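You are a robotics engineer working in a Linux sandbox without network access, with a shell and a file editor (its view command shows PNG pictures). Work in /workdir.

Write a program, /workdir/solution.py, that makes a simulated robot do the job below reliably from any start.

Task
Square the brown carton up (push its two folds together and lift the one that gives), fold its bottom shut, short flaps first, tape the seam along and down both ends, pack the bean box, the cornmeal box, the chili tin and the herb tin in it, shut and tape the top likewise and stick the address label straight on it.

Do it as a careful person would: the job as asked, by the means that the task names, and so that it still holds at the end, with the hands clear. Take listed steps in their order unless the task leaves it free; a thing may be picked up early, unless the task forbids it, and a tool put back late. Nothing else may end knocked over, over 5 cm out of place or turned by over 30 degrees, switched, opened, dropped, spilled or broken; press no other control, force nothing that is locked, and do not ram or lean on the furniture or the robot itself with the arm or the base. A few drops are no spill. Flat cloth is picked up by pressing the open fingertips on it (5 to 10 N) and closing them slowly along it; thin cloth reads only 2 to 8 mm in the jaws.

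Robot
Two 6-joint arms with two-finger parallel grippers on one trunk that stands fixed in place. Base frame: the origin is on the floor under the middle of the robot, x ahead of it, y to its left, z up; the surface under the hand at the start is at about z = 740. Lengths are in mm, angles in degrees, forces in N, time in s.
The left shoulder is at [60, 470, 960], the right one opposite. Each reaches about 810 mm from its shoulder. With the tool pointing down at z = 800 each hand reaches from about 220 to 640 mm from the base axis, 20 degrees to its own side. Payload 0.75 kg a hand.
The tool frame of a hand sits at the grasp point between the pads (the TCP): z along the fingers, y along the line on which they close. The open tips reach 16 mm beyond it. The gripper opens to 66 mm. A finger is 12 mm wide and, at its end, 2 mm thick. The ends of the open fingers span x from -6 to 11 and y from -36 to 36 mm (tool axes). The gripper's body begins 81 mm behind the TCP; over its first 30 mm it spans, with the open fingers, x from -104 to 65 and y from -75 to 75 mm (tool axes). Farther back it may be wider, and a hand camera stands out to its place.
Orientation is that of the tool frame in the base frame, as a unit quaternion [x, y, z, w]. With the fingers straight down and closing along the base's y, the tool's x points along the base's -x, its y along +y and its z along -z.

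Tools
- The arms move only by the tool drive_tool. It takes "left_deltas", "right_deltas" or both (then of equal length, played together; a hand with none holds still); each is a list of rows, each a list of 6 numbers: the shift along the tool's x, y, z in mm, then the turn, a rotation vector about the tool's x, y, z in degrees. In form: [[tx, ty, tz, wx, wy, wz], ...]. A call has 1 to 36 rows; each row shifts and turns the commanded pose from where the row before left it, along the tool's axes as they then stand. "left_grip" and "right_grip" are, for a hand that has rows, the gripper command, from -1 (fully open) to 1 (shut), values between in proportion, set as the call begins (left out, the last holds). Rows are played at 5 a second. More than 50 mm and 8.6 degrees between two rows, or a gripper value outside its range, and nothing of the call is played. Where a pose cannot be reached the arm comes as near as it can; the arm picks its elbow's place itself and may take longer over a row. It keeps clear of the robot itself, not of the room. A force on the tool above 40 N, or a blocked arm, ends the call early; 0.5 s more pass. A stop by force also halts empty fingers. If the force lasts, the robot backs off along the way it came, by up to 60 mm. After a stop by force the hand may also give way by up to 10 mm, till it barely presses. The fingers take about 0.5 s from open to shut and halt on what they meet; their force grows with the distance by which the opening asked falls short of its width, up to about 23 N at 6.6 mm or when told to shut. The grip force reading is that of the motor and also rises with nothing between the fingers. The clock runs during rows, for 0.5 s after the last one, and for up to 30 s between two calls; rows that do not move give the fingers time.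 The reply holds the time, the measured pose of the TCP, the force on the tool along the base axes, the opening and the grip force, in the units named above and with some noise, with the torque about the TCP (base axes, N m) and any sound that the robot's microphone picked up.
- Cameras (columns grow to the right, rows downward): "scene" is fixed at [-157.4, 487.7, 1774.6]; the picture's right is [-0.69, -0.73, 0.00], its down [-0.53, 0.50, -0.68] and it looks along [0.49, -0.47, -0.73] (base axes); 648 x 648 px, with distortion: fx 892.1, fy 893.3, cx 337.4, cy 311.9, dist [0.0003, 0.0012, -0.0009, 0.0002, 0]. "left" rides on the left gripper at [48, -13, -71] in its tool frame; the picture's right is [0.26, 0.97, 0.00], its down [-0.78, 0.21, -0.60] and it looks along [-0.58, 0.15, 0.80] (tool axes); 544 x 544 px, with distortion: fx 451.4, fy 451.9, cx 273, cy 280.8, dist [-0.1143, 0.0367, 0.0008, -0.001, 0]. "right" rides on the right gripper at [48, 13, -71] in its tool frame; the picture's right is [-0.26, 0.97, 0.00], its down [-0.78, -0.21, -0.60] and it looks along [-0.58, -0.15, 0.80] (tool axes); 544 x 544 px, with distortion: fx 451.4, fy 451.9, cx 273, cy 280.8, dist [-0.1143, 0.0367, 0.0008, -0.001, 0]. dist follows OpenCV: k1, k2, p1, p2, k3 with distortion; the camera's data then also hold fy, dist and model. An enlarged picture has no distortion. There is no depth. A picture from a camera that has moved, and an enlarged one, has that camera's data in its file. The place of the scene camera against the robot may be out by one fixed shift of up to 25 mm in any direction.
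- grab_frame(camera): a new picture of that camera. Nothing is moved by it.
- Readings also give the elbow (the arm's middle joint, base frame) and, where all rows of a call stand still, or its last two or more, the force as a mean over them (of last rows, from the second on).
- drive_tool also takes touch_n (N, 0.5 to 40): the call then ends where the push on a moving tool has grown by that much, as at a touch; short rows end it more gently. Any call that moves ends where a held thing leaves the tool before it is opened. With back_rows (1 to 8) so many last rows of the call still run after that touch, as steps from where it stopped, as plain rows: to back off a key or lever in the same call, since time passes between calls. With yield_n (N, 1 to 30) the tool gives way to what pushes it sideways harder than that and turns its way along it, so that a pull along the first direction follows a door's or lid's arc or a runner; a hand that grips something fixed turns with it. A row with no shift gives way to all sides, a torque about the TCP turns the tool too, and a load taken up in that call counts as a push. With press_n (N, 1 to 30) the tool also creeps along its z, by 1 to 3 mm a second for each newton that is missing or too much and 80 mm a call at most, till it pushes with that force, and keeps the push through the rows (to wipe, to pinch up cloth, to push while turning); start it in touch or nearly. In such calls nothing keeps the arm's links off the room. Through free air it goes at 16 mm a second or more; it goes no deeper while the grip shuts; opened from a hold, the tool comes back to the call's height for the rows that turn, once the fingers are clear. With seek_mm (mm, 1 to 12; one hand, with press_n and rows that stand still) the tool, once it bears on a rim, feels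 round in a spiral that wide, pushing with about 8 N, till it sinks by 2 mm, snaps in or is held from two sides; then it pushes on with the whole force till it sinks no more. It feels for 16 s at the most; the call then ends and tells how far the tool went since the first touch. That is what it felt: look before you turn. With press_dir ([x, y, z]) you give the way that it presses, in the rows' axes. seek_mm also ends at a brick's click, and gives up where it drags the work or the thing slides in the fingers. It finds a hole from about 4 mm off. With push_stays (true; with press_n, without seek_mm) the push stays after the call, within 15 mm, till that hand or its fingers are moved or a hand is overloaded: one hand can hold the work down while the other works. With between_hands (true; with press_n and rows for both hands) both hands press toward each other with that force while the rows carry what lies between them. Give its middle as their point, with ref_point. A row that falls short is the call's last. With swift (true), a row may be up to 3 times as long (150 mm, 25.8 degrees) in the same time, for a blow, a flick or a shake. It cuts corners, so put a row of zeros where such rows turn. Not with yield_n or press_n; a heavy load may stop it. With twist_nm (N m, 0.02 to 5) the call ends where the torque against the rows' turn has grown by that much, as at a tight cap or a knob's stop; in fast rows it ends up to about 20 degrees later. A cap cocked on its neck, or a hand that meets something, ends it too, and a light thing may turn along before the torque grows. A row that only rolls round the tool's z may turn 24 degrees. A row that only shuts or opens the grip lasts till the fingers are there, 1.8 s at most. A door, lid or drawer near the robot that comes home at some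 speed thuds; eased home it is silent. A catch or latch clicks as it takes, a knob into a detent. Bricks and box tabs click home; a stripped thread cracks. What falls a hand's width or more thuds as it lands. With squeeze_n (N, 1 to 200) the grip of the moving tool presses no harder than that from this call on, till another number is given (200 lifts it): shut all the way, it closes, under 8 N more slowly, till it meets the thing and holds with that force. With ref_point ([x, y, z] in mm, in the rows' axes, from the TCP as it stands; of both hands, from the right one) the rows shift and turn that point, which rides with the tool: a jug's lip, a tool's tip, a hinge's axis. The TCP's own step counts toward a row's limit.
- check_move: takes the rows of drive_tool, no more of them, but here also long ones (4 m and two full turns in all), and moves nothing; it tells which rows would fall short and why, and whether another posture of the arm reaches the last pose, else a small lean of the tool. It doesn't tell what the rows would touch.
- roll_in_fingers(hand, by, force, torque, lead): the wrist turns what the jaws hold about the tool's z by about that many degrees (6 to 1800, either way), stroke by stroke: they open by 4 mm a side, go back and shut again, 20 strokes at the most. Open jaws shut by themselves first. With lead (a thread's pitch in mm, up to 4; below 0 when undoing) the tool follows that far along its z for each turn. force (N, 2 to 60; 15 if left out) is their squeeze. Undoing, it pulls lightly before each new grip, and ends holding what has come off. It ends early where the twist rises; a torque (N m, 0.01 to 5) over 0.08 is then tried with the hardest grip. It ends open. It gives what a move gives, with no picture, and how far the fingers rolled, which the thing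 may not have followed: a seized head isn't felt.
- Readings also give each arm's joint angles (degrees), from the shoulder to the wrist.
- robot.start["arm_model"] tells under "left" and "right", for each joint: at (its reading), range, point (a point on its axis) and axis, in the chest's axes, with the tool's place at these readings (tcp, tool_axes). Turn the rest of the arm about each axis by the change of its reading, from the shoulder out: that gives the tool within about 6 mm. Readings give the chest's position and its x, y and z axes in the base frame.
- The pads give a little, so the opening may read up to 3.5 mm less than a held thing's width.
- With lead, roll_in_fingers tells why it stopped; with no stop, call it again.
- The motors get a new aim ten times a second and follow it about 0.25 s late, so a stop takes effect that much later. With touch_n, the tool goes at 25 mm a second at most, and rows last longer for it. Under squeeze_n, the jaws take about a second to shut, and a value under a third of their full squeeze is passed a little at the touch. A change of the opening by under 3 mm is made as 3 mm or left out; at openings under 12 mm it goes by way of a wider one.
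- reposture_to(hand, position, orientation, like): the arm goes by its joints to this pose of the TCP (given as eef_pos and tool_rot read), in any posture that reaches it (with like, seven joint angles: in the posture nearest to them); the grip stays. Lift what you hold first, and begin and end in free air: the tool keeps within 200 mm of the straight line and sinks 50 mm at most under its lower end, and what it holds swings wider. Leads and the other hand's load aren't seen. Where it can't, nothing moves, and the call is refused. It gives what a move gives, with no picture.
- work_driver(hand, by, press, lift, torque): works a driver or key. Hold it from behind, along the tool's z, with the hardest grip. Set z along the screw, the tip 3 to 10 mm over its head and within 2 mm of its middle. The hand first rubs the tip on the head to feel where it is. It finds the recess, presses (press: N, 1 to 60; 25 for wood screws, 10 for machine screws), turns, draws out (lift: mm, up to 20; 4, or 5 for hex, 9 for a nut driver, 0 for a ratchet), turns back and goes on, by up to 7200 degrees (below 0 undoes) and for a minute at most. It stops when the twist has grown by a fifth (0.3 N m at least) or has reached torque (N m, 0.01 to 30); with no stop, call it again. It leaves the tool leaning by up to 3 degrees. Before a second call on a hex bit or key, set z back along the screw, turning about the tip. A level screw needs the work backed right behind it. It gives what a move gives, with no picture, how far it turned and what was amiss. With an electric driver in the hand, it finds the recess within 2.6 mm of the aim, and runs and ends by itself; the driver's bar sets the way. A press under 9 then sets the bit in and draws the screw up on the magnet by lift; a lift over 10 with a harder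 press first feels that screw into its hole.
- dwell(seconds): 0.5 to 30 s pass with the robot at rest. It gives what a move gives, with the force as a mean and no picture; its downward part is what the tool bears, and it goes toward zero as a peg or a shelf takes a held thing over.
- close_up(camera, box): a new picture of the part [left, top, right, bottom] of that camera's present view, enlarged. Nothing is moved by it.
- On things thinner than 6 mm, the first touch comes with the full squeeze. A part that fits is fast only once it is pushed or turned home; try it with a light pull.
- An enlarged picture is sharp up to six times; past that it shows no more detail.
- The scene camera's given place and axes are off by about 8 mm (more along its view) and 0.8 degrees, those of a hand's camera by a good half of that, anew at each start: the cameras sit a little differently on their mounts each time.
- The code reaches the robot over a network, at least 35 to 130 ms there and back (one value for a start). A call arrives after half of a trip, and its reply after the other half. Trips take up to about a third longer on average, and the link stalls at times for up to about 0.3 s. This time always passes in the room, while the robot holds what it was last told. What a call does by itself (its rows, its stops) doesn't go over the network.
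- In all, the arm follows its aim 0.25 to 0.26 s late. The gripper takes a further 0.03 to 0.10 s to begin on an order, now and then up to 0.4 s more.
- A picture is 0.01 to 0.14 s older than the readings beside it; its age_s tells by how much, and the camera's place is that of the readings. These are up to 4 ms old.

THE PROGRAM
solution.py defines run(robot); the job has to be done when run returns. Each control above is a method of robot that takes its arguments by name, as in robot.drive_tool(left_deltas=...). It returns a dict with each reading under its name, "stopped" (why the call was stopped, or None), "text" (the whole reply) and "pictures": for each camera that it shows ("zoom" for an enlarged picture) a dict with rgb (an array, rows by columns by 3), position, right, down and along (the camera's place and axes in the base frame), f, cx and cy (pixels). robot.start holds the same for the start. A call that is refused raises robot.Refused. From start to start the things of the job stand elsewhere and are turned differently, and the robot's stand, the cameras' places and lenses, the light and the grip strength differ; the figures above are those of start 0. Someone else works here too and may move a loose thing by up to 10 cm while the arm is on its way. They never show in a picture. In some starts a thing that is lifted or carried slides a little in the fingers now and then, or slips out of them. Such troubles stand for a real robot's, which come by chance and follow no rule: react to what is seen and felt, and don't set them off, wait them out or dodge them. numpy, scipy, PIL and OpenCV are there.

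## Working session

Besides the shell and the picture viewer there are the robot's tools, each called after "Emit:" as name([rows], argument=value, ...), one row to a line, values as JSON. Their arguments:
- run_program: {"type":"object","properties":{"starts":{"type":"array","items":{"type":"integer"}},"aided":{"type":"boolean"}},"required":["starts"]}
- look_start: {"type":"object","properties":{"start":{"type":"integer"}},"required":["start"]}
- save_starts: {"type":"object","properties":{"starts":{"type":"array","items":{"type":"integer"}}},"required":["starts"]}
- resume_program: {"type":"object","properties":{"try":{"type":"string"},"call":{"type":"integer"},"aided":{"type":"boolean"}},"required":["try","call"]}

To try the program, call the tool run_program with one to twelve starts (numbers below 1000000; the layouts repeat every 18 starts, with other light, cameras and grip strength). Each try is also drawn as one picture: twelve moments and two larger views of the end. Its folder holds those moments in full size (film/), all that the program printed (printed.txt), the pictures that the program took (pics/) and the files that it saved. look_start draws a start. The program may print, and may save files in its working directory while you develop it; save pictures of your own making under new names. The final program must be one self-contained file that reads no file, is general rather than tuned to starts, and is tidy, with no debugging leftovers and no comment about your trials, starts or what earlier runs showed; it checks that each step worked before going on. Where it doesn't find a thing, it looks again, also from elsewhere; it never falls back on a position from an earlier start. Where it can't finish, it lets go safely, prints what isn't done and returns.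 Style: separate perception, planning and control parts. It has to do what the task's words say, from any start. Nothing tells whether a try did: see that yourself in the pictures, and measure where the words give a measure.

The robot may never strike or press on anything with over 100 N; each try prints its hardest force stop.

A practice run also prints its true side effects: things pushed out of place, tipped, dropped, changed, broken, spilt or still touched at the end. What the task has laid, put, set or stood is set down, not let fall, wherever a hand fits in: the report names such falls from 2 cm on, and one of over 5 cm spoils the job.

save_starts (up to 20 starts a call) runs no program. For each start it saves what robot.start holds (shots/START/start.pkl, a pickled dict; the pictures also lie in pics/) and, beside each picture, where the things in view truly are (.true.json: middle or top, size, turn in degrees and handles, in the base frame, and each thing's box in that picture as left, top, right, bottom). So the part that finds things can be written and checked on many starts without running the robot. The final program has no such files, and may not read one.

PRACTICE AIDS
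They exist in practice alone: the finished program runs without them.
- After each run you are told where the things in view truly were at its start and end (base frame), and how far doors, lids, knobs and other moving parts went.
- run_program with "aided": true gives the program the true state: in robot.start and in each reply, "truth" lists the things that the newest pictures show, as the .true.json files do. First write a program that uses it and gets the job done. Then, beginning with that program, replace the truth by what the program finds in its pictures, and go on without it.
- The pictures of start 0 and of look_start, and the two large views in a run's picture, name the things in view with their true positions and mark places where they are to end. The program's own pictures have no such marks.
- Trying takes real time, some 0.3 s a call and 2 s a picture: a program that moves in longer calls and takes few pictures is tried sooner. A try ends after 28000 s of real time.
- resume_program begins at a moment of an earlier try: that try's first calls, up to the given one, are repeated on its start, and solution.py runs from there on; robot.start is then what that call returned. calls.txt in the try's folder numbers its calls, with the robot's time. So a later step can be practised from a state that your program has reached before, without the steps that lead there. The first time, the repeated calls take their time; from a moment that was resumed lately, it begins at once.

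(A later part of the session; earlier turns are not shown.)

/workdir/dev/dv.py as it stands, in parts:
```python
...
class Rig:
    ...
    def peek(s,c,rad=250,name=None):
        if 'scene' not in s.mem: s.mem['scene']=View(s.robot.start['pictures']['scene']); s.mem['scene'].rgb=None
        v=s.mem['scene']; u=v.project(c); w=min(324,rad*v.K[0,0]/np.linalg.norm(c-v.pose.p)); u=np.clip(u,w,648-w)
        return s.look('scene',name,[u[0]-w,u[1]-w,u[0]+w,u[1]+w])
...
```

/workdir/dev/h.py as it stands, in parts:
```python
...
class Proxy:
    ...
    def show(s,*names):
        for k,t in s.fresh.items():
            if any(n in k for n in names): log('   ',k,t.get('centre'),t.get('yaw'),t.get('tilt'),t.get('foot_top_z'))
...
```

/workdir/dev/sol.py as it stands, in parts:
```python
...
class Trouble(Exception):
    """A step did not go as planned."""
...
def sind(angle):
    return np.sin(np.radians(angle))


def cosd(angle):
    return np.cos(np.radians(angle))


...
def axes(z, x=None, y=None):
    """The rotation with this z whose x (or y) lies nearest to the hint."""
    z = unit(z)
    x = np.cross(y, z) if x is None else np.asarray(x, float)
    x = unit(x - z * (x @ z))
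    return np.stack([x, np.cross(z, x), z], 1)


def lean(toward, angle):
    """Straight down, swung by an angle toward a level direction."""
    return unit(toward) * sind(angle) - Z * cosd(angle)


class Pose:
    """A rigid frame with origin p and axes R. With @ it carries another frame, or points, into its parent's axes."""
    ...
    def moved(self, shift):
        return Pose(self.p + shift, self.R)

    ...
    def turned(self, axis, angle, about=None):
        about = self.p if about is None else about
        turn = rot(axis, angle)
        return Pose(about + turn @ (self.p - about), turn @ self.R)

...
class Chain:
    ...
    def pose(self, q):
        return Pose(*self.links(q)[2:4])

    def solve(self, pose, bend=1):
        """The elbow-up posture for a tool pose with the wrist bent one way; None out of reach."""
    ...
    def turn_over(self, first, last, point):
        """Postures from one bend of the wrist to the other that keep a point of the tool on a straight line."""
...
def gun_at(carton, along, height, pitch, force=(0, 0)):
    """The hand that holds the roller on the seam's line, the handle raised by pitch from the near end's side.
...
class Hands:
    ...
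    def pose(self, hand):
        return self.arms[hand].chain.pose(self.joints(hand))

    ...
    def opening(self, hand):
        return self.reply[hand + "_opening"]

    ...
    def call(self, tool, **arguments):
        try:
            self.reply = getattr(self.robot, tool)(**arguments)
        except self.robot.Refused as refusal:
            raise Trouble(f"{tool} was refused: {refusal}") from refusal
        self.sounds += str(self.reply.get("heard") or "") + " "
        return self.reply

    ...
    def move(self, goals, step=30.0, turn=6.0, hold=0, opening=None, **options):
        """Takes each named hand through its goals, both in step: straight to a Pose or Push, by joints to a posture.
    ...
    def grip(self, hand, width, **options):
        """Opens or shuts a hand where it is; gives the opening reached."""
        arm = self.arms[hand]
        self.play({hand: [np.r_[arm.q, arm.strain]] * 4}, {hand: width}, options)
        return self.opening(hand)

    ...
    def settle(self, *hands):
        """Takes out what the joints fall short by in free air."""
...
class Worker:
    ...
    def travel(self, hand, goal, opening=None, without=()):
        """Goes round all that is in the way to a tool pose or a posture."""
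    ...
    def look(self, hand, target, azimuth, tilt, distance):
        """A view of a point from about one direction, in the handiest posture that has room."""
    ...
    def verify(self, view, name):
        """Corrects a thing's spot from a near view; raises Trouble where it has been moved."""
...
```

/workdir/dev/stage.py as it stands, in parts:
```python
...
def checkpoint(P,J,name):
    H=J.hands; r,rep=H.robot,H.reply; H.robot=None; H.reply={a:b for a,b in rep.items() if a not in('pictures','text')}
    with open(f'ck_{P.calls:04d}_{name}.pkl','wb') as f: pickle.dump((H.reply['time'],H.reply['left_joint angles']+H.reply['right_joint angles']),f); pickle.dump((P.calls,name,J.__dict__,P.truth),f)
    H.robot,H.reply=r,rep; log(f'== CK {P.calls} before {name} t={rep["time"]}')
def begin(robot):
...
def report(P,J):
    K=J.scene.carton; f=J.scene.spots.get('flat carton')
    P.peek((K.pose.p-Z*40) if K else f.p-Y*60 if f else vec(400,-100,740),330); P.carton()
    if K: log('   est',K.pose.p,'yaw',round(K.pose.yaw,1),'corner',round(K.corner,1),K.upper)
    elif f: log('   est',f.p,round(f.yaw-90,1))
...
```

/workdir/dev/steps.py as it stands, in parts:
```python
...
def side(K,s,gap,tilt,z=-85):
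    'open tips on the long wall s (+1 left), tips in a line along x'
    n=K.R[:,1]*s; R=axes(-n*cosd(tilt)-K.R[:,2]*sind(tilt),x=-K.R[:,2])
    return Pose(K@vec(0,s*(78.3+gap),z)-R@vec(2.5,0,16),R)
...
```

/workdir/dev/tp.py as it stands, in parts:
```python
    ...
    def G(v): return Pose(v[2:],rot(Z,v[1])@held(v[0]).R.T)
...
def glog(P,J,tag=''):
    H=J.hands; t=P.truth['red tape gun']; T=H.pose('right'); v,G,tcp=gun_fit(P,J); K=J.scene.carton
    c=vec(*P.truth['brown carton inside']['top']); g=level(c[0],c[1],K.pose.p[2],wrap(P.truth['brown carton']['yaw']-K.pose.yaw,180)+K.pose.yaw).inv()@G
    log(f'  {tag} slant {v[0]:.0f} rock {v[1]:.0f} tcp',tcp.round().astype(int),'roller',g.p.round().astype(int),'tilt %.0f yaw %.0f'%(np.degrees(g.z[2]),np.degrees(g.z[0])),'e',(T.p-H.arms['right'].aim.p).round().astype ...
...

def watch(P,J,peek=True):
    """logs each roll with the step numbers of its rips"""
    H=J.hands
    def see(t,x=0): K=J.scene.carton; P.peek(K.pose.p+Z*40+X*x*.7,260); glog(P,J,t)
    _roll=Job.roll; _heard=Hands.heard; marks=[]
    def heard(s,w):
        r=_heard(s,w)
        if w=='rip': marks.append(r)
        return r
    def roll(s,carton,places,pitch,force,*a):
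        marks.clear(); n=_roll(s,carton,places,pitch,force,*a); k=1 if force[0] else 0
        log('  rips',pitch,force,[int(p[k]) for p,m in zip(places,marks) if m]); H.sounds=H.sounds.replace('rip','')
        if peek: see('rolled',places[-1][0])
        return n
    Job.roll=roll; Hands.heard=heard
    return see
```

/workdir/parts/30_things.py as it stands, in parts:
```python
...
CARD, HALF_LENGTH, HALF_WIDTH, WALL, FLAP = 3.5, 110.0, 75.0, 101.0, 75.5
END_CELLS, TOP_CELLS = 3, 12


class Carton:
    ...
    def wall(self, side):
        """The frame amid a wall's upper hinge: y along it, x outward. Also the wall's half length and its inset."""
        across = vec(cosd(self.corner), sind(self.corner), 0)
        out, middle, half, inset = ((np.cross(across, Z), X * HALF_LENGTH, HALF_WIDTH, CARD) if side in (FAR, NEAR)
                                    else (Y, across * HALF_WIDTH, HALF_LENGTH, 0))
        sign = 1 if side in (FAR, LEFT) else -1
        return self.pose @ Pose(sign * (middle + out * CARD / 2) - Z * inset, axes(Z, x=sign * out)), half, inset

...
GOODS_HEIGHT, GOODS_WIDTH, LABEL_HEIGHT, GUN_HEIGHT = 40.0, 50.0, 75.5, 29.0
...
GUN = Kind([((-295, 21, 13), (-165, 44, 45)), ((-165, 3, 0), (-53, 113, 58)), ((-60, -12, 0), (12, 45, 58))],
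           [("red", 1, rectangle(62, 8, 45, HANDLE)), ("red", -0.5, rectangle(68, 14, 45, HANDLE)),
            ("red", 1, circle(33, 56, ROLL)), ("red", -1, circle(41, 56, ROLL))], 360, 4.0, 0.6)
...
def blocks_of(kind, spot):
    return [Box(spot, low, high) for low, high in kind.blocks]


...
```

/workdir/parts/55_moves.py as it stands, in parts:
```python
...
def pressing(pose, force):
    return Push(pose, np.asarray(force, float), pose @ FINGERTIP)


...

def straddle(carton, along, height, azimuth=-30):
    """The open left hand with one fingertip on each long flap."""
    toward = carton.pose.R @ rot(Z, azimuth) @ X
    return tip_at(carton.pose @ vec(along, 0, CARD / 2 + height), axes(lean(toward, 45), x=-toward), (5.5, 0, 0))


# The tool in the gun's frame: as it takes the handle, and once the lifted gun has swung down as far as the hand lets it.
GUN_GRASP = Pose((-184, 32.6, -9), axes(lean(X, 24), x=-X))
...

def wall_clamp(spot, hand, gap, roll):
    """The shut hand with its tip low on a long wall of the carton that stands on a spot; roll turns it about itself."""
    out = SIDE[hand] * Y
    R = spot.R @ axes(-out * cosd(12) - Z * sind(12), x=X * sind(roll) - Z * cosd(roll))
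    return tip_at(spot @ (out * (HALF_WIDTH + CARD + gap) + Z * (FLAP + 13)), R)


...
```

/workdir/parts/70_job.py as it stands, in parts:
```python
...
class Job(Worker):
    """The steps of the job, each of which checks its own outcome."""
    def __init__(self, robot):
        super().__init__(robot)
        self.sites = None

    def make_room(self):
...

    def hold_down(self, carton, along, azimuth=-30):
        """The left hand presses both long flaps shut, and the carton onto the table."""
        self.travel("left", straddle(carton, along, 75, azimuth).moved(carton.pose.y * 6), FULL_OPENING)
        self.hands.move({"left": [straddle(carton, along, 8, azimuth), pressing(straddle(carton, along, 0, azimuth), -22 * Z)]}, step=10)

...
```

Emit:
resume_program(try="084_start9", call=327, aided=true)

```text
start 9: the program ran to its end; ended at 744 s after 91 calls; force stops 0; side effects: parcel gun is still touched; picture: runs/085_start9/film.png
truly, at the start (base frame, mm): brown carton middle [389.0, -235.0, 742.0], turned -118.0 degrees; bean box middle [282.0, -37.0, 760.0], turned -14.0 degrees; brown carton inside top [350.0, -214.0, 818.0], turned -118.0 degrees; cornmeal box middle [427.0, -15.0, 760.0], turned 56.0 degrees; chili tin middle [262.0, 57.0, 760.0], turned 108.0 degrees; herb tin middle [442.0, 104.0, 760.0], turned -178.0 degrees; address label middle [570.0, 36.0, 815.0], turned -102.0 degrees; brown carton left bottom flap middle [331.0, -164.0, 748.0], turned to 0.0 degrees (shut 90.0, open 0.0); brown carton front bottom flap middle [311.0, -193.0, 742.0], turned to 0.0 degrees (shut 90.0, open 0.0); brown carton left wall middle [406.0, -204.0, 748.0], turned to 2.0 degrees (shut 90.0, open 0.0); brown carton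 back bottom flap middle [240.0, -325.0, 751.0], turned to 0.0 degrees (shut 90.0, open 0.0); brown carton back wall middle [318.0, -367.0, 751.0], turned to 178.0 degrees (shut 90.0, open 0.0); brown carton right bottom flap middle [227.0, -358.0, 744.0], turned to -0.0 degrees (shut 90.0, open 0.0); brown carton left top flap middle [481.0, -244.0, 748.0], turned to 0.0 degrees (shut 90.0, open 0.0); brown carton front top flap middle [468.0, -277.0, 742.0], turned to 0.0 degrees (shut 90.0, open 0.0); brown carton right wall middle [302.0, -398.0, 744.0], turned to 2.0 degrees (shut 90.0, open 0.0)
truly, at the end (base frame, mm): brown carton middle [380.0, -21.0, 866.0], turned 174.0 degrees; bean box middle [338.0, 183.0, 760.0], turned 0.0 degrees; brown carton inside top [372.0, -97.0, 911.0], turned 174.0 degrees; cornmeal box middle [515.0, 203.0, 760.0], turned 60.0 degrees; chili tin middle [262.0, 57.0, 760.0], turned 108.0 degrees; herb tin middle [609.0, 172.0, 760.0], turned -178.0 degrees; address label middle [570.0, 36.0, 815.0], turned -102.0 degrees; red tape gun middle [365.0, -117.0, 1112.0], turned -71.0 degrees; brown carton front bottom flap middle [376.0, -59.0, 917.0], turned to 90.3 degrees (shut 90.0, open 0.0); brown carton right bottom flap middle [295.0, -91.0, 913.0], turned to 90.0 degrees (shut 90.0, open 0.0); brown carton right wall middle [257.0, -85.0, 866.0], turned to 87.5 degrees (shut 90.0, open 0.0); brown carton back bottom flap middle [362.0, -135.0, 917.0], turned to 90.3 degrees (shut 90.0, open 0.0); brown carton left bottom flap middle [442.0, -103.0, 913.0], turned to 90.0 degrees (shut 90.0, open 0.0); brown carton left wall middle [480.0, -109.0, 866.0], turned to 87.5 degrees (shut 90.0, open 0.0); brown carton back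 wall middle [358.0, -173.0, 866.0], turned to 92.5 degrees (shut 90.0, open 0.0); brown carton right top flap middle [257.0, -85.0, 782.0], turned to 0.0 degrees (shut 90.0, open 0.0)
truly, parts that move: brown carton left bottom flap turns from 90 (shut) to 0 (open) degrees: 0 at the start, 0 to 90.4 on the way, 90 at the end; brown carton front bottom flap turns from 90 (shut) to 0 (open) degrees: 0 at the start, 0 to 90.4 on the way, 90.3 at the end; brown carton left wall turns from 90 (shut) to 0 (open) degrees: 2 at the start, 2 to 87.6 on the way, 87.5 at the end; brown carton back bottom flap turns from 90 (shut) to 0 (open) degrees: 0 at the start, 0 to 90.4 on the way, 90.3 at the end; brown carton back wall turns from 90 (shut) to 0 (open) degrees: 178 at the start, 92.4 to 178 on the way, 92.5 at the end; brown carton right bottom flap turns from 90 (shut) to 0 (open) degrees: -0 at the start, -0 to 90.5 on the way, 90 at the end; brown carton left top flap turns from 90 (shut) to 0 (open) degrees: 0 at the start, 0 to 0 on the way, 0 at the end; brown carton front top flap turns from 90 (shut) to 0 (open) degrees: 0 at the start, 0 to 0 on the way, 0 at the end
```

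```bash
cd /workdir && N=60 W=190 ./last
```

```text
/workdir/runs/085_start9
resumed (np.float64(0.0), '/workdir/runs/084_start9/ck_0327_near.pkl')
  (10, 0, 0, 0, 1, [1, 1, 1]) slant 34 rock -1 tcp [-185   34  -13] roller [ -8 -13  14] tilt 1 yaw 0 e [ 8 -4  1] Mz -0.30 F [ 4  1 10] 21.8 [372 -99]
  (10, 14, 0, 0, 1, [1, 1, 1]) slant 33 rock -1 tcp [-185   34  -13] roller [-10  -1  15] tilt 2 yaw -1 e [ 7 -3  1] Mz -0.28 F [ 4  0 10] 21.8 [372 -99]
  (10, 22, 0, 0, 1, [1, 1, 1]) slant 31 rock -0 tcp [-184   34  -13] roller [-10  -1  15] tilt 5 yaw -1 e [ 8 -3  0] Mz -0.29 F [3 2 8] 21.8 [371 -99]
  (10, 30, 0, 0, 1, [1, 1, 0]) slant 14 rock 0 tcp [-183   34  -12] roller [-24 -43  19] tilt 21 yaw -5 e [  4  -1 -14] Mz -0.06 F [4 3 5] 21.8 [ 371 -100]
  (10, -10, 0, 0, 0, [0, 0, 0]) slant 13 rock 1 tcp [-183   34  -12] roller [-24 -95  18] tilt 24 yaw -5 e [  5  -2 -19] Mz -0.18 F [5 2 0] 21.8 [371 -98]
  (10, -18, 0, 0, 0, [0, 0, 0]) slant 12 rock 1 tcp [-183   33  -12] roller [ -28 -104   12] tilt 25 yaw -4 e [  4   0 -26] Mz 0.12 F [ 2  3 -3] 21.8 [372 -98]
  (10, -26, 0, 0, 0, [0, 0, 0]) slant 12 rock 1 tcp [-183   34  -13] roller [ -33 -114   13] tilt 25 yaw -4 e [  1   0 -27] Mz 0.12 F [ 4  3 -3] 21.8 [372 -98]
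  (10, 5, 4, 0, 0, [0, 0, 0]) slant 9 rock 1 tcp [-182   34  -12] roller [-28 -93  17] tilt 24 yaw -6 e [  4  -3 -19] Mz -0.11 F [ 4  2 -2] 21.8 [372 -97]
  (10, 5, 8, 0, 0, [0, 0, 0]) slant 8 rock 1 tcp [-182   34  -12] roller [-25 -98  16] tilt 20 yaw -6 e [  6  -4 -15] Mz -0.27 F [5 2 0] 21.8 [372 -97]
  (10, 5, -4, 0, 0, [0, 0, 0]) slant 8 rock 0 tcp [-182   34  -12] roller [-30 -92  25] tilt 32 yaw -5 e [  3  -1 -28] Mz 0.11 F [ 4  3 -3] 21.8 [372 -97]
  (10, 5, -8, 0, 0, [0, 0, 0]) slant 8 rock -0 tcp [-182   34  -13] roller [-29 -90  32] tilt 35 yaw -5 e [  3  -1 -28] Mz 0.08 F [ 4  3 -2] 21.8 [372 -97]
  (10, 5, 0, 12, 0, [0, 0, 0]) slant 8 rock 1 tcp [-182   35  -12] roller [-15 -95  19] tilt 28 yaw 6 e [  2  -3 -26] Mz 0.12 F [ 4  3 -3] 21.8 [372 -97]
  (10, 5, 0, -12, 0, [0, 0, 0]) slant 8 rock 1 tcp [-182   34  -12] roller [-50 -92  21] tilt 29 yaw -15 e [  2  -1 -26] Mz 0.11 F [ 3  3 -3] 21.8 [372 -97]
  (4, 5, 0, 0, 0, [0, 0, 0]) slant 8 rock 1 tcp [-181   34  -13] roller [-27 -89  31] tilt 27 yaw -5 e [  4  -1 -13] Mz 0.10 F [ 4  3 -2] 21.8 [372 -97]
  (1, 5, 0, 0, 0, [0, 0, 0]) slant 8 rock 1 tcp [-182   34  -12] roller [-25 -87  34] tilt 26 yaw -6 e [ 4 -1 -7] Mz 0.14 F [ 4  4 -3] 21.8 [372 -97]
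```

```bash
cd /workdir
cat > dev/exp.py <<'E'
from tp import *
def run(robot):
    P,J,n=begin(robot); P.quiet=True
    H=J.hands; K=J.scene.carton; H.sounds=''; see=watch(P,J)
    def at(x,z,f,y,tilt,yaw):
        p=gun_at(K,x,z,76,(0,-f)); G=p.pose@GUN_HELD.inv(); return p._replace(pose=p.pose.turned(G.y,tilt,p.point).turned(Z,yaw,p.point).moved(K.pose.y*y))
    H.move({'right':gun_at(K,40,40,76)},step=20)
    log((K.pose.inv()@at(0,14,0,0,8,0).pose).p)
    for f,*t in [(10,5,8,0),(10,5,8,0),(10,5,12,0),(10,5,16,0),(10,15,8,0),(10,23,8,0),(10,31,8,0),(10,-7,8,0),(10,-15,8,0),(10,-23,8,0),(10,5,8,12),(10,5,8,-12),(4,5,8,0),(1,5,8,0),(10,5,4,0),(10,5,4,0),(10,5,4,0)]:
        H.move({'right':[at(40,40,0,*t),at(40,22,0,*t),at(40,14,f,*t)]},step=8); a=H.heard('rip'); r=[]
        for x in(20,0,-20): H.move({'right':at(x,14,f,*t)},step=6); r.append(int(H.heard('rip')))
        H.sounds=''; see(str((f,*t,int(a),r)))
        H.move({'right':at(-20,40,0,*t)},step=10)
E
```

```text
(no output)
```

Emit:
resume_program(try="084_start9", call=327, aided=true)

```text
start 9: the program ran to its end; ended at 764 s after 103 calls; force stops 0; side effects: parcel gun is still touched; picture: runs/086_start9/film.png
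truly, at the start (base frame, mm): brown carton middle [389.0, -235.0, 742.0], turned -118.0 degrees; bean box middle [282.0, -37.0, 760.0], turned -14.0 degrees; brown carton inside top [350.0, -214.0, 818.0], turned -118.0 degrees; cornmeal box middle [427.0, -15.0, 760.0], turned 56.0 degrees; chili tin middle [262.0, 57.0, 760.0], turned 108.0 degrees; herb tin middle [442.0, 104.0, 760.0], turned -178.0 degrees; address label middle [570.0, 36.0, 815.0], turned -102.0 degrees; brown carton left bottom flap middle [331.0, -164.0, 748.0], turned to 0.0 degrees (shut 90.0, open 0.0); brown carton front bottom flap middle [311.0, -193.0, 742.0], turned to 0.0 degrees (shut 90.0, open 0.0); brown carton left wall middle [406.0, -204.0, 748.0], turned to 2.0 degrees (shut 90.0, open 0.0); brown carton back bottom flap middle [240.0, -325.0, 751.0], turned to 0.0 degrees (shut 90.0, open 0.0); brown carton back wall middle [318.0, -367.0, 751.0], turned to 178.0 degrees (shut 90.0, open 0.0); brown carton right bottom flap middle [227.0, -358.0, 744.0], turned to -0.0 degrees (shut 90.0, open 0.0); brown carton left top flap middle [481.0, -244.0, 748.0], turned to 0.0 degrees (shut 90.0, open 0.0); brown carton front top flap middle [468.0, -277.0, 742.0], turned to 0.0 degrees (shut 90.0, open 0.0); brown carton right wall middle [302.0, -398.0, 744.0], turned to 2.0 degrees (shut 90.0, open 0.0)
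truly, at the end (base frame, mm): brown carton middle [380.0, -22.0, 866.0], turned 174.0 degrees; bean box middle [338.0, 183.0, 760.0], turned 0.0 degrees; brown carton inside top [372.0, -98.0, 911.0], turned 174.0 degrees; cornmeal box middle [515.0, 203.0, 760.0], turned 60.0 degrees; chili tin middle [262.0, 57.0, 760.0], turned 108.0 degrees; herb tin middle [609.0, 172.0, 760.0], turned -178.0 degrees; address label middle [570.0, 36.0, 815.0], turned -102.0 degrees; red tape gun middle [359.0, -129.0, 1114.0], turned -71.0 degrees; brown carton front bottom flap middle [376.0, -60.0, 917.0], turned to 90.2 degrees (shut 90.0, open 0.0); brown carton right bottom flap middle [295.0, -91.0, 913.0], turned to 90.0 degrees (shut 90.0, open 0.0); brown carton right wall middle [257.0, -86.0, 866.0], turned to 87.5 degrees (shut 90.0, open 0.0); brown carton back bottom flap middle [361.0, -136.0, 917.0], turned to 90.3 degrees (shut 90.0, open 0.0); brown carton left bottom flap middle [442.0, -104.0, 913.0], turned to 90.0 degrees (shut 90.0, open 0.0); brown carton front top flap middle [380.0, -22.0, 778.0], turned to -0.0 degrees (shut 90.0, open 0.0); brown carton left wall middle [480.0, -110.0, 866.0], turned to 87.5 degrees (shut 90.0, open 0.0); brown carton back wall middle [357.0, -174.0, 866.0], turned to 92.5 degrees (shut 90.0, open 0.0)
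truly, parts that move: brown carton left bottom flap turns from 90 (shut) to 0 (open) degrees: 0 at the start, 0 to 90.1 on the way, 90 at the end; brown carton front bottom flap turns from 90 (shut) to 0 (open) degrees: 0 at the start, 0 to 90.3 on the way, 90.2 at the end; brown carton left wall turns from 90 (shut) to 0 (open) degrees: 2 at the start, 2 to 87.5 on the way, 87.5 at the end; brown carton back bottom flap turns from 90 (shut) to 0 (open) degrees: 0 at the start, 0 to 90.3 on the way, 90.3 at the end; brown carton back wall turns from 90 (shut) to 0 (open) degrees: 178 at the start, 92.5 to 178 on the way, 92.5 at the end; brown carton right bottom flap turns from 90 (shut) to 0 (open) degrees: -0 at the start, -0 to 90.3 on the way, 90 at the end; brown carton left top flap turns from 90 (shut) to 0 (open) degrees: 0 at the start, 0 to 0 on the way, 0 at the end; brown carton front top flap turns from 90 (shut) to 0 (open) degrees: 0 at the start, -0.4 to 0.4 on the way, -0 at the end
```

```bash
cd /workdir && N=60 W=190 ./last
```

```text
/workdir/runs/086_start9
resumed (np.float64(0.0), '/workdir/runs/084_start9/ck_0327_near.pkl')
[-12.5 -18.6 199.6]
  (10, 5, 8, 0, 1, [1, 1, 1]) slant 33 rock -1 tcp [-186   34  -13] roller [ -6 -11  15] tilt -5 yaw 2 e [ 6 -4  4] Mz -0.43 F [ 4  1 10] 21.8 [372 -99]
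  (10, 5, 8, 0, 1, [0, 0, 0]) slant 28 rock -2 tcp [-183   34  -12] roller [ -5 -26  14] tilt -1 yaw 1 e [ 6 -3  0] Mz -0.36 F [ 4  0 10] 21.8 [ 371 -100]
  (10, 5, 12, 0, 0, [0, 0, 0]) slant 23 rock -1 tcp [-183   33  -12] roller [ -9 -41  15] tilt -0 yaw 0 e [ 5 -4  2] Mz -0.34 F [ 3  1 10] 21.8 [ 371 -100]
  (10, 5, 16, 0, 0, [0, 0, 0]) slant 19 rock -1 tcp [-182   34  -12] roller [ -7 -52  15] tilt -0 yaw 0 e [ 6 -5  3] Mz -0.45 F [ 3  0 11] 21.8 [ 371 -101]
  (10, 15, 8, 0, 0, [0, 0, 0]) slant 8 rock 0 tcp [-182   34  -12] roller [-24 -81  19] tilt 20 yaw -4 e [  2  -2 -13] Mz -0.08 F [4 2 4] 21.8 [ 371 -101]
  (10, 23, 8, 0, 0, [0, 0, 0]) slant 3 rock 0 tcp [-181   34  -13] roller [-27 -92  18] tilt 25 yaw -5 e [  4  -2 -21] Mz -0.01 F [ 4  2 -2] 21.8 [372 -97]
  (10, 31, 8, 0, 0, [0, 0, 0]) slant 3 rock 1 tcp [-181   34  -12] roller [-31 -82  19] tilt 25 yaw -5 e [  1  -2 -20] Mz 0.02 F [5 2 0] 21.8 [372 -98]
  (10, -7, 8, 0, 0, [0, 0, 0]) slant 3 rock 1 tcp [-182   34  -12] roller [ -34 -122   16] tilt 25 yaw -4 e [ -1  -2 -24] Mz 0.08 F [ 4  2 -4] 21.8 [372 -98]
  (10, -15, 8, 0, 0, [0, 0, 0]) slant 3 rock 0 tcp [-182   34  -12] roller [ -33 -132   16] tilt 25 yaw -4 e [  0  -4 -23] Mz 0.13 F [ 3  2 -4] 21.8 [372 -98]
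  (10, -23, 8, 0, 0, [0, 0, 0]) slant 3 rock 0 tcp [-181   34  -13] roller [ -32 -142   17] tilt 26 yaw -4 e [  0  -3 -25] Mz 0.11 F [ 4  2 -4] 21.8 [372 -98]
  (10, 5, 8, 12, 0, [0, 0, 0]) slant 3 rock 0 tcp [-181   35  -12] roller [ -10 -111   16] tilt 26 yaw 6 e [  1  -4 -24] Mz 0.06 F [ 5  2 -4] 21.8 [372 -98]
  (10, 5, 8, -12, 0, [0, 0, 0]) slant 3 rock 1 tcp [-182   34  -12] roller [ -57 -109   16] tilt 26 yaw -15 e [ -2  -3 -25] Mz 0.12 F [ 3  3 -4] 21.8 [372 -98]
  (4, 5, 8, 0, 0, [0, 0, 0]) slant 3 rock 1 tcp [-181   34  -12] roller [ -28 -107   27] tilt 24 yaw -5 e [  1  -2 -11] Mz 0.14 F [ 5  2 -3] 21.8 [372 -98]
  (1, 5, 8, 0, 0, [0, 0, 0]) slant 3 rock 1 tcp [-182   34  -12] roller [ -27 -102   31] tilt 23 yaw -5 e [ 3 -2 -5] Mz 0.13 F [ 4  2 -3] 21.8 [372 -98]
  (10, 5, 4, 0, 0, [0, 0, 0]) slant 3 rock 0 tcp [-182   34  -12] roller [ -34 -111   23] tilt 29 yaw -5 e [  1  -3 -25] Mz 0.11 F [ 3  3 -4] 21.8 [372 -98]
  (10, 5, 4, 0, 0, [0, 0, 0]) slant 4 rock 1 tcp [-182   34  -12] roller [ -34 -107   21] tilt 28 yaw -5 e [  1  -2 -25] Mz 0.08 F [ 5  4 -4] 21.8 [372 -98]
  (10, 5, 4, 0, 0, [0, 0, 0]) slant 3 rock 1 tcp [-181   34  -13] roller [ -37 -109   24] tilt 29 yaw -5 e [  0  -2 -24] Mz 0.11 F [ 4  2 -3] 21.8 [372 -98]
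```

```bash
cd /workdir
./py - <<'E'
p='parts/55_moves.py'; s=open(p).read()
i=s.index('# The tool in the gun'); j=s.index('def wall_clamp')
s=s[:i]+'''# The tool in the gun's frame: as it takes the handle, and amid the few degrees that the held gun can swing through.
GUN_GRASP = Pose((-184, 32.6, -9), axes(lean(X, 30), x=-X))
GUN_HELD = Pose((-185, 33.5, -12), axes(lean(X, 32.5), x=-X))
GUN_WEIGHT, GUN_CENTRE, ROLLER = 4.4, vec(-120, 45, 0), 12.0
# How steeply the handle stands at the far end wall, on the top and at the near end wall.
FAR_PITCH, TOP_PITCH, NEAR_PITCH = 88, 76, 27


def gun_at(carton, along, height, pitch, force=(0, 0)):
    """The hand that holds the roller on the seam's line, the handle raised by pitch from the near end's side.

    force is the roller's push along the seam and upward. The gun rocks in the fingers under it, so the hand turns on by as
    much. It also leans a little to the side from which the pressed roller rights itself.
    """
    gun = carton.pose @ Pose((along, 0, height), axes(-Y, x=X * cosd(pitch) - Z * sind(pitch)) @ rot(Y, 2.5))
    hand, push = gun @ GUN_HELD, carton.pose.R @ vec(force[0], 0, force[1])
    torque = (np.cross(gun.p - hand.p, push) + np.cross(gun @ GUN_CENTRE - hand.p, GUN_WEIGHT * Z)) @ hand.z / 1000
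    return Push(hand.turned(hand.z, np.sign(torque) * np.interp(abs(torque), (0, 0.55, 1.3), (0, 3.5, 17))), push, gun.p)


'''+s[j:]
open(p,'w').write(s)
p='parts/30_things.py'; s=open(p).read()
s=s.replace('END_CELLS, TOP_CELLS = 3, 12\n','# Tape is heard to come off the gun once for each stretch of about this length; an end wall takes three of them.\nTAPE_STRETCH, END_STRETCHES = 18.3, 3\n')
open(p,'w').write(s)
p='parts/70_job.py'; s=open(p).read()
i=s.index('    def hold_down'); s=s[:i]+'''    def hold_down(self, carton, along):
        """The left hand presses both long flaps shut, and the carton onto the table."""
        if self.holding != along:
            self.let_up(carton)
            self.travel("left", straddle(carton, along, 75).moved(carton.pose.y * 6), FULL_OPENING)
            self.hands.move({"left": [straddle(carton, along, 8), pressing(straddle(carton, along, 0), -22 * Z)]}, step=10)
            self.holding = along

    def let_up(self, carton):
        if self.holding is not None:
            along, self.holding = self.holding, None
            self.hands.move({"left": [straddle(carton, along, 30), straddle(carton, along, 75).moved(carton.pose.y * 150)]})

    def take_gun(self):
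        hands, arm, spot = self.hands, self.arms["right"], self.scene.spots["tape gun"]
        spot = self.verify(self.look("right", spot @ vec(-160, 40, 40), spot.yaw, 20, 340), "tape gun")
        pose = spot.moved(Z * GUN_HEIGHT) @ GUN_GRASP
        self.travel("right", pose.ahead(-90), 48)
        hands.settle("right")
        hands.move({"right": pose}, step=15)
        hands.grip("right", 0, squeeze_n=200)
        balls = np.vstack([block.balls() for block in blocks_of(GUN, GUN_HELD.inv() @ Pose(-Z * GUN_HEIGHT))])
        arm.load = Load(balls, GUN_WEIGHT, GUN_HELD.inv() @ GUN_CENTRE)
        hands.move({"right": pose.moved(Z * 120)}, step=15, hold=4)
        arm.opening = hands.opening("right")

    def put_gun_back(self):
        hands, pose = self.hands, self.scene.spots["tape gun"].moved(Z * GUN_HEIGHT) @ GUN_HELD
        self.travel("right", pose.moved(Z * 110), without=["tape gun"])
        hands.move({"right": pose.moved(Z * 30)}, step=20)
        hands.settle("right")
        hands.move({"right": pose.moved(Z * 7)}, step=6)
        hands.grip("right", 40)
        self.arms["right"].load = None
        hands.move({"right": [pose.moved(Z * 7).ahead(-40), pose.ahead(-110)]}, step=15)

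    def roll(self, carton, places, pitch, force, keep=0.0):
        """Rolls the gun through places along and above the seam. Yields for each whether tape was heard to come off,
        and how far the hand is ahead of its aim for want of a surface; by keep times that the path is bent."""
        hands, arm = self.hands, self.arms["right"]
        roller, way, depth = GUN_HELD.inv().p, np.eye(2)[np.argmax(np.abs(force))] * np.sign(force), 0.0
        for place in places:
            hands.move({"right": gun_at(carton, *(place + depth * way), pitch, force)}, step=6, turn=2)
            ahead = ((hands.pose("right") @ roller - arm.aim @ roller) @ carton.pose.R)[::2] @ way
            depth = np.clip(depth + keep * ahead, -15, 15)
            yield hands.heard("rip"), ahead

    def tape_far_end(self, carton):
        """Rolls tape up the far wall and over its rim."""
        hands, touch = self.hands, HALF_LENGTH + CARD + ROLLER
        self.hold_down(carton, -55)
        self.travel("right", gun_at(carton, touch + 32, -48, FAR_PITCH).pose)
        for force in (6.5, 7.5, 8.5):
            hands.move({"right": gun_at(carton, touch + 14, -48, FAR_PITCH)}, step=10)
            hands.settle("right")
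            rips = [ripped for ripped, _ in self.roll(carton, [(touch, z) for z in range(-48, 13, 6)], FAR_PITCH, (-force, 0))]
            hands.move({"right": [gun_at(carton, touch + 10, 16, FAR_PITCH), gun_at(carton, touch + 14, 38, FAR_PITCH)]}, step=8, turn=2)
            if sum(rips) > END_STRETCHES:
                return
        raise Trouble("the tape did not take on the far end")

    def tape_top(self, carton):
        """Rolls tape along the seam; the left hand makes way once half of it holds the flaps."""
        hands, top, first = self.hands, ROLLER + CARD / 2, HALF_LENGTH - 26
        self.hold_down(carton, -55)
        hands.move({"right": [gun_at(carton, first, top + height, TOP_PITCH) for height in (24, 8)]}, step=10)
        way = np.r_[first, first, np.arange(first, -HALF_LENGTH - 12, -7)]
        taken = first
        for along, (ripped, _) in zip(way, self.roll(carton, [(x, top) for x in way], TOP_PITCH, (0, -11), 0.7)):
            taken = along if ripped else taken
            if along < -15:
                self.let_up(carton)
            if taken - along > 1.7 * TAPE_STRETCH or taken < TAPE_STRETCH - HALF_LENGTH - 3:
                break
        hands.move({"right": gun_at(carton, along, top + 24, TOP_PITCH)}, step=10)
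        if taken >= TAPE_STRETCH - HALF_LENGTH - 3:
            raise Trouble("the tape did not take along the top")

    def turn_wrist(self, pose):
        """Takes the gun to a pose that needs the wrist bent the other way."""
        arm = self.arms["right"]
        self.hands.move({"right": arm.chain.turn_over(arm.q, arm.chain.solve(pose, -np.sign(arm.q[4])), GUN_HELD.inv().p)}, step=15)

    def tape_near_end(self, carton):
        """Rolls tape down the near wall, and draws the gun away till the tape parts."""
        hands, touch = self.hands, -HALF_LENGTH - CARD - ROLLER
        hands.move({"right": gun_at(carton, touch, 38, TOP_PITCH)}, step=10)
        self.turn_wrist(gun_at(carton, touch - 14, 24, NEAR_PITCH).pose)
        self.hold_down(carton, 40)
        for first, force in ((-11, 7), (-5, 7.5), (-17, 8), (0, 8)):
            hands.move({"right": gun_at(carton, touch - 14, first, NEAR_PITCH)}, step=10)
            hands.settle("right")
            rips, way = 0, np.r_[first, np.arange(first, -53, -5)]
            for height, (ripped, ahead) in zip(way, self.roll(carton, [(touch, z) for z in way], NEAR_PITCH, (force, -1.5))):
                rips += ripped
                if ahead > 11 or rips == END_STRETCHES:
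                    break
            hands.move({"right": gun_at(carton, touch - 10, height + 6, NEAR_PITCH)}, step=6, turn=2)
            if rips == END_STRETCHES:
                break
        hands.move({"right": [gun_at(carton, touch - 14, 20, NEAR_PITCH), gun_at(carton, touch - 20, 110, NEAR_PITCH)]}, step=15)
        self.let_up(carton)
        self.turn_wrist(gun_at(carton, touch, 120, TOP_PITCH).pose)
        if rips < END_STRETCHES:
            raise Trouble("the tape did not take on the near end")

    def tape(self):
        carton = self.scene.carton
        self.take_gun()
        self.tape_far_end(carton)
        self.tape_top(carton)
        self.tape_near_end(carton)
        self.put_gun_back()
'''
s=s.replace("        self.sites = None\n","        self.sites = self.holding = None\n")
open(p,'w').write(s)
p='parts/55_moves.py'; s=open(p).read()
s=s.replace('''def straddle(carton, along, height, azimuth=-30):''','''def straddle(carton, along, height):''').replace("toward = carton.pose.R @ rot(Z, azimuth) @ X","toward = carton.pose.R @ rot(Z, -30 if along < 0 else -60) @ X")
open(p,'w').write(s)
p='dev/tp.py'; s=open(p).read()
i=s.index('def watch'); s=s[:i]+'''def watch(P,J,every=False):
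    """logs each roll with the places of its rips"""
    H=J.hands
    def see(t,x=0): K=J.scene.carton; P.peek(K.pose.p+Z*40+X*x*.7,260); glog(P,J,t)
    _roll=Job.roll
    def roll(s,carton,places,pitch,force,*a):
        k=0 if pitch==TOP_PITCH else 1; out=[]
        try:
            for n,(p,(r,ah)) in enumerate(zip(places,_roll(s,carton,places,pitch,force,*a))):
                out.append(f"{p[k]:.0f}{'R' if r else ''}({ah:.0f})"); H.sounds=H.sounds.replace('rip','')
                if n in(1,8,25) or every: see(f'at {p[k]:.0f}',p[0])
                yield r,ah
        finally: log('  roll',pitch,force,*out)
    Job.roll=roll
    return see
'''
open(p,'w').write(s)
E
./build
cat > dev/exp.py <<'E'
from tp import *
def run(robot):
    P,J,n=begin(robot); P.quiet=True; J.holding=-55
    H=J.hands; K=J.scene.carton; H.sounds=''; see=watch(P,J)
    try:
        J.take_gun(); P.peek(H.pose('right').p,300); glog(P,J,'taken')
        J.tape_far_end(K); J.tape_top(K); see('up')
        H.call('dwell',seconds=0.5); checkpoint(P,J,'near')
        J.tape_near_end(K); see('off'); P.quiet=False; J.put_gun_back(); P.peek(H.pose('right').p,300); P.show('gun'); log(J.scene.spots['tape gun']@vec(-141.5,50.5,29),J.scene.spots['tape gun'].yaw)
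    except Trouble as e: log('TROUBLE',e); see('trouble')
    report(P,J); H.call('dwell',seconds=0.5); checkpoint(P,J,'flip')
E
```

```text
(no output)
```

Emit:
resume_program(try="079_start9", call=224, aided=true)

```text
start 9: the program ran to its end; ended at 566 s after 74 calls; force stops 0; side effects: parcel back bottom is still touched; parcel front bottom is still touched; parcel gun is still touched; picture: runs/087_start9/film.png
truly, at the start (base frame, mm): brown carton middle [389.0, -235.0, 742.0], turned -118.0 degrees; bean box middle [282.0, -37.0, 760.0], turned -14.0 degrees; brown carton inside top [350.0, -214.0, 818.0], turned -118.0 degrees; cornmeal box middle [427.0, -15.0, 760.0], turned 56.0 degrees; chili tin middle [262.0, 57.0, 760.0], turned 108.0 degrees; herb tin middle [442.0, 104.0, 760.0], turned -178.0 degrees; address label middle [570.0, 36.0, 815.0], turned -102.0 degrees; brown carton left bottom flap middle [331.0, -164.0, 748.0], turned to 0.0 degrees (shut 90.0, open 0.0); brown carton front bottom flap middle [311.0, -193.0, 742.0], turned to 0.0 degrees (shut 90.0, open 0.0); brown carton left wall middle [406.0, -204.0, 748.0], turned to 2.0 degrees (shut 90.0, open 0.0); brown carton back bottom flap middle [240.0, -325.0, 751.0], turned to 0.0 degrees (shut 90.0, open 0.0); brown carton back wall middle [318.0, -367.0, 751.0], turned to 178.0 degrees (shut 90.0, open 0.0); brown carton right bottom flap middle [227.0, -358.0, 744.0], turned to -0.0 degrees (shut 90.0, open 0.0); brown carton left top flap middle [481.0, -244.0, 748.0], turned to 0.0 degrees (shut 90.0, open 0.0); brown carton front top flap middle [468.0, -277.0, 742.0], turned to 0.0 degrees (shut 90.0, open 0.0); brown carton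 right wall middle [302.0, -398.0, 744.0], turned to 2.0 degrees (shut 90.0, open 0.0)
truly, at the end (base frame, mm): brown carton middle [381.0, -25.0, 866.0], turned 174.0 degrees; bean box middle [338.0, 183.0, 760.0], turned 0.0 degrees; brown carton inside top [373.0, -102.0, 911.0], turned 174.0 degrees; cornmeal box middle [515.0, 203.0, 760.0], turned 60.0 degrees; chili tin middle [262.0, 57.0, 760.0], turned 108.0 degrees; herb tin middle [609.0, 172.0, 760.0], turned -178.0 degrees; address label middle [570.0, 36.0, 815.0], turned -102.0 degrees; brown carton right bottom flap middle [296.0, -96.0, 913.0], turned to 90.1 degrees (shut 90.0, open 0.0); brown carton back bottom flap middle [363.0, -139.0, 917.0], turned to 90.3 degrees (shut 90.0, open 0.0); brown carton front bottom flap middle [377.0, -63.0, 917.0], turned to 90.3 degrees (shut 90.0, open 0.0); red tape gun middle [440.0, -116.0, 1100.0], turned 1.0 degrees; brown carton right wall middle [259.0, -90.0, 866.0], turned to 87.6 degrees (shut 90.0, open 0.0); brown carton back wall middle [359.0, -177.0, 866.0], turned to 92.4 degrees (shut 90.0, open 0.0); brown carton left bottom flap middle [443.0, -107.0, 913.0], turned to 90.2 degrees (shut 90.0, open 0.0); brown carton right top flap middle [259.0, -90.0, 781.0], turned to 0.0 degrees (shut 90.0, open 0.0); brown carton front top flap middle [381.0, -25.0, 778.0], turned to -0.9 degrees (shut 90.0, open 0.0)
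truly, parts that move: brown carton left bottom flap turns from 90 (shut) to 0 (open) degrees: 0 at the start, 0 to 90.2 on the way, 90.2 at the end; brown carton front bottom flap turns from 90 (shut) to 0 (open) degrees: 0 at the start, 0 to 90.3 on the way, 90.3 at the end; brown carton left wall turns from 90 (shut) to 0 (open) degrees: 2 at the start, 2 to 87.6 on the way, 87.6 at the end; brown carton back bottom flap turns from 90 (shut) to 0 (open) degrees: 0 at the start, -1.4 to 90.4 on the way, 90.3 at the end; brown carton back wall turns from 90 (shut) to 0 (open) degrees: 178 at the start, 92.4 to 178 on the way, 92.4 at the end; brown carton right bottom flap turns from 90 (shut) to 0 (open) degrees: -0 at the start, -0 to 96.2 on the way, 90.1 at the end; brown carton left top flap turns from 90 (shut) to 0 (open) degrees: 0 at the start, 0 to 0 on the way, 0 at the end; brown carton front top flap turns from 90 (shut) to 0 (open) degrees: 0 at the start, -1 to 7.8 on the way, -0.9 at the end
```

```bash
cd /workdir && N=60 W=300 ./last 4 400
```

```text
/workdir/runs/087_start9
resumed (np.float64(0.0), '/workdir/runs/079_start9/ck_0224_take_gun.pkl')
  taken slant 34 rock -0 tcp [-185   36  -10] roller [ 230 -514  -39] tilt 57 yaw 4 e [-1  2  1] Mz -0.07 F [ 0  0 -6] 21.8 [ 374 -101]
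  at -42 slant 34 rock -10 tcp [-186   35  -14] roller [121   6 -44] tilt -4 yaw -1 e [ 2  0 -2] Mz -0.97 F [ 6 -1 -8] 23.1 [ 373 -101]
  at 0 slant 33 rock -11 tcp [-183   36  -12] roller [119   5   5] tilt -3 yaw 0 e [-2  1  3] Mz -0.83 F [ 6  0 -5] 23.4 [ 373 -101]
  roll 88 (-6.5, 0) -48R(-6) -42(-4) -36(-2) -30R(-3) -24(-2) -18(-2) -12R(-2) -6(-1) 0(0) 6(24) 12(26)
  at -42 slant 32 rock -14 tcp [-188   35  -14] roller [123  -1 -60] tilt -1 yaw 0 e [  3   2 -15] Mz -0.92 F [ 9  1 -6] 24.4 snap [ 373 -101]
  at 0 slant 32 rock -14 tcp [-188   36  -15] roller [122  -1 -15] tilt -1 yaw 1 e [  2   4 -12] Mz -0.96 F [ 6 -1 -8] 24.4 [ 373 -101]
  roll 88 (-7.5, 0) -48(-3) -42(-2) -36(-1) -30R(-2) -24(-1) -18R(-1) -12(-1) -6(-1) 0R(-1) 6(-1) 12(-1)
  at -42 slant 34 rock -16 tcp [-191   34  -15] roller [122   5 -53] tilt -4 yaw -0 e [-1  1 -4] Mz -1.22 F [ 9  0 -8] 25.1 snap [ 373 -101]
  at 0 slant 34 rock -17 tcp [-191   34  -16] roller [123   5 -12] tilt -4 yaw 1 e [-1  2 -5] Mz -1.22 F [ 7 -1 -8] 25.2 [ 373 -101]
  roll 88 (-8.5, 0) -48(-3) -42(-1) -36R(-2) -30(-2) -24R(-1) -18(-1) -12(-0) -6R(-1) 0(-0) 6(-1) 12R(6)
  at 84 slant 32 rock 2 tcp [-192   33  -15] roller [82  0 15] tilt -3 yaw -0 e [ 0 -1  2] Mz -0.11 F [-2 -1  4] 20.9 [ 373 -102]
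  roll 76 (0, -11) 84R(-9) 84(-2) 84(-0) 77(0) 70(-1) 63(0) 56(0) 49(-0)
TROUBLE the tape did not take along the top
  trouble slant 32 rock 1 tcp [-192   31  -15] roller [52 -1 34] tilt -3 yaw 1 e [ 2 -1  2] Mz 0.18 F [ 0  0 -6] 20.9 [ 373 -102]
   carton [381.0, -25.0, 866.0] 174.0 90 in [373.0, -102.0, 911.0] kb=90 kt=1 kw=92 fb=90 ft=-1 lb=90 lt=0 lw=88 rb=90 rt=0 rw=88
   est [372.1 -99.  916.5] yaw -5.8 corner 87.5 [90.3 93.2 89.2 91.9]
== CK 298 before flip t=565.6
```

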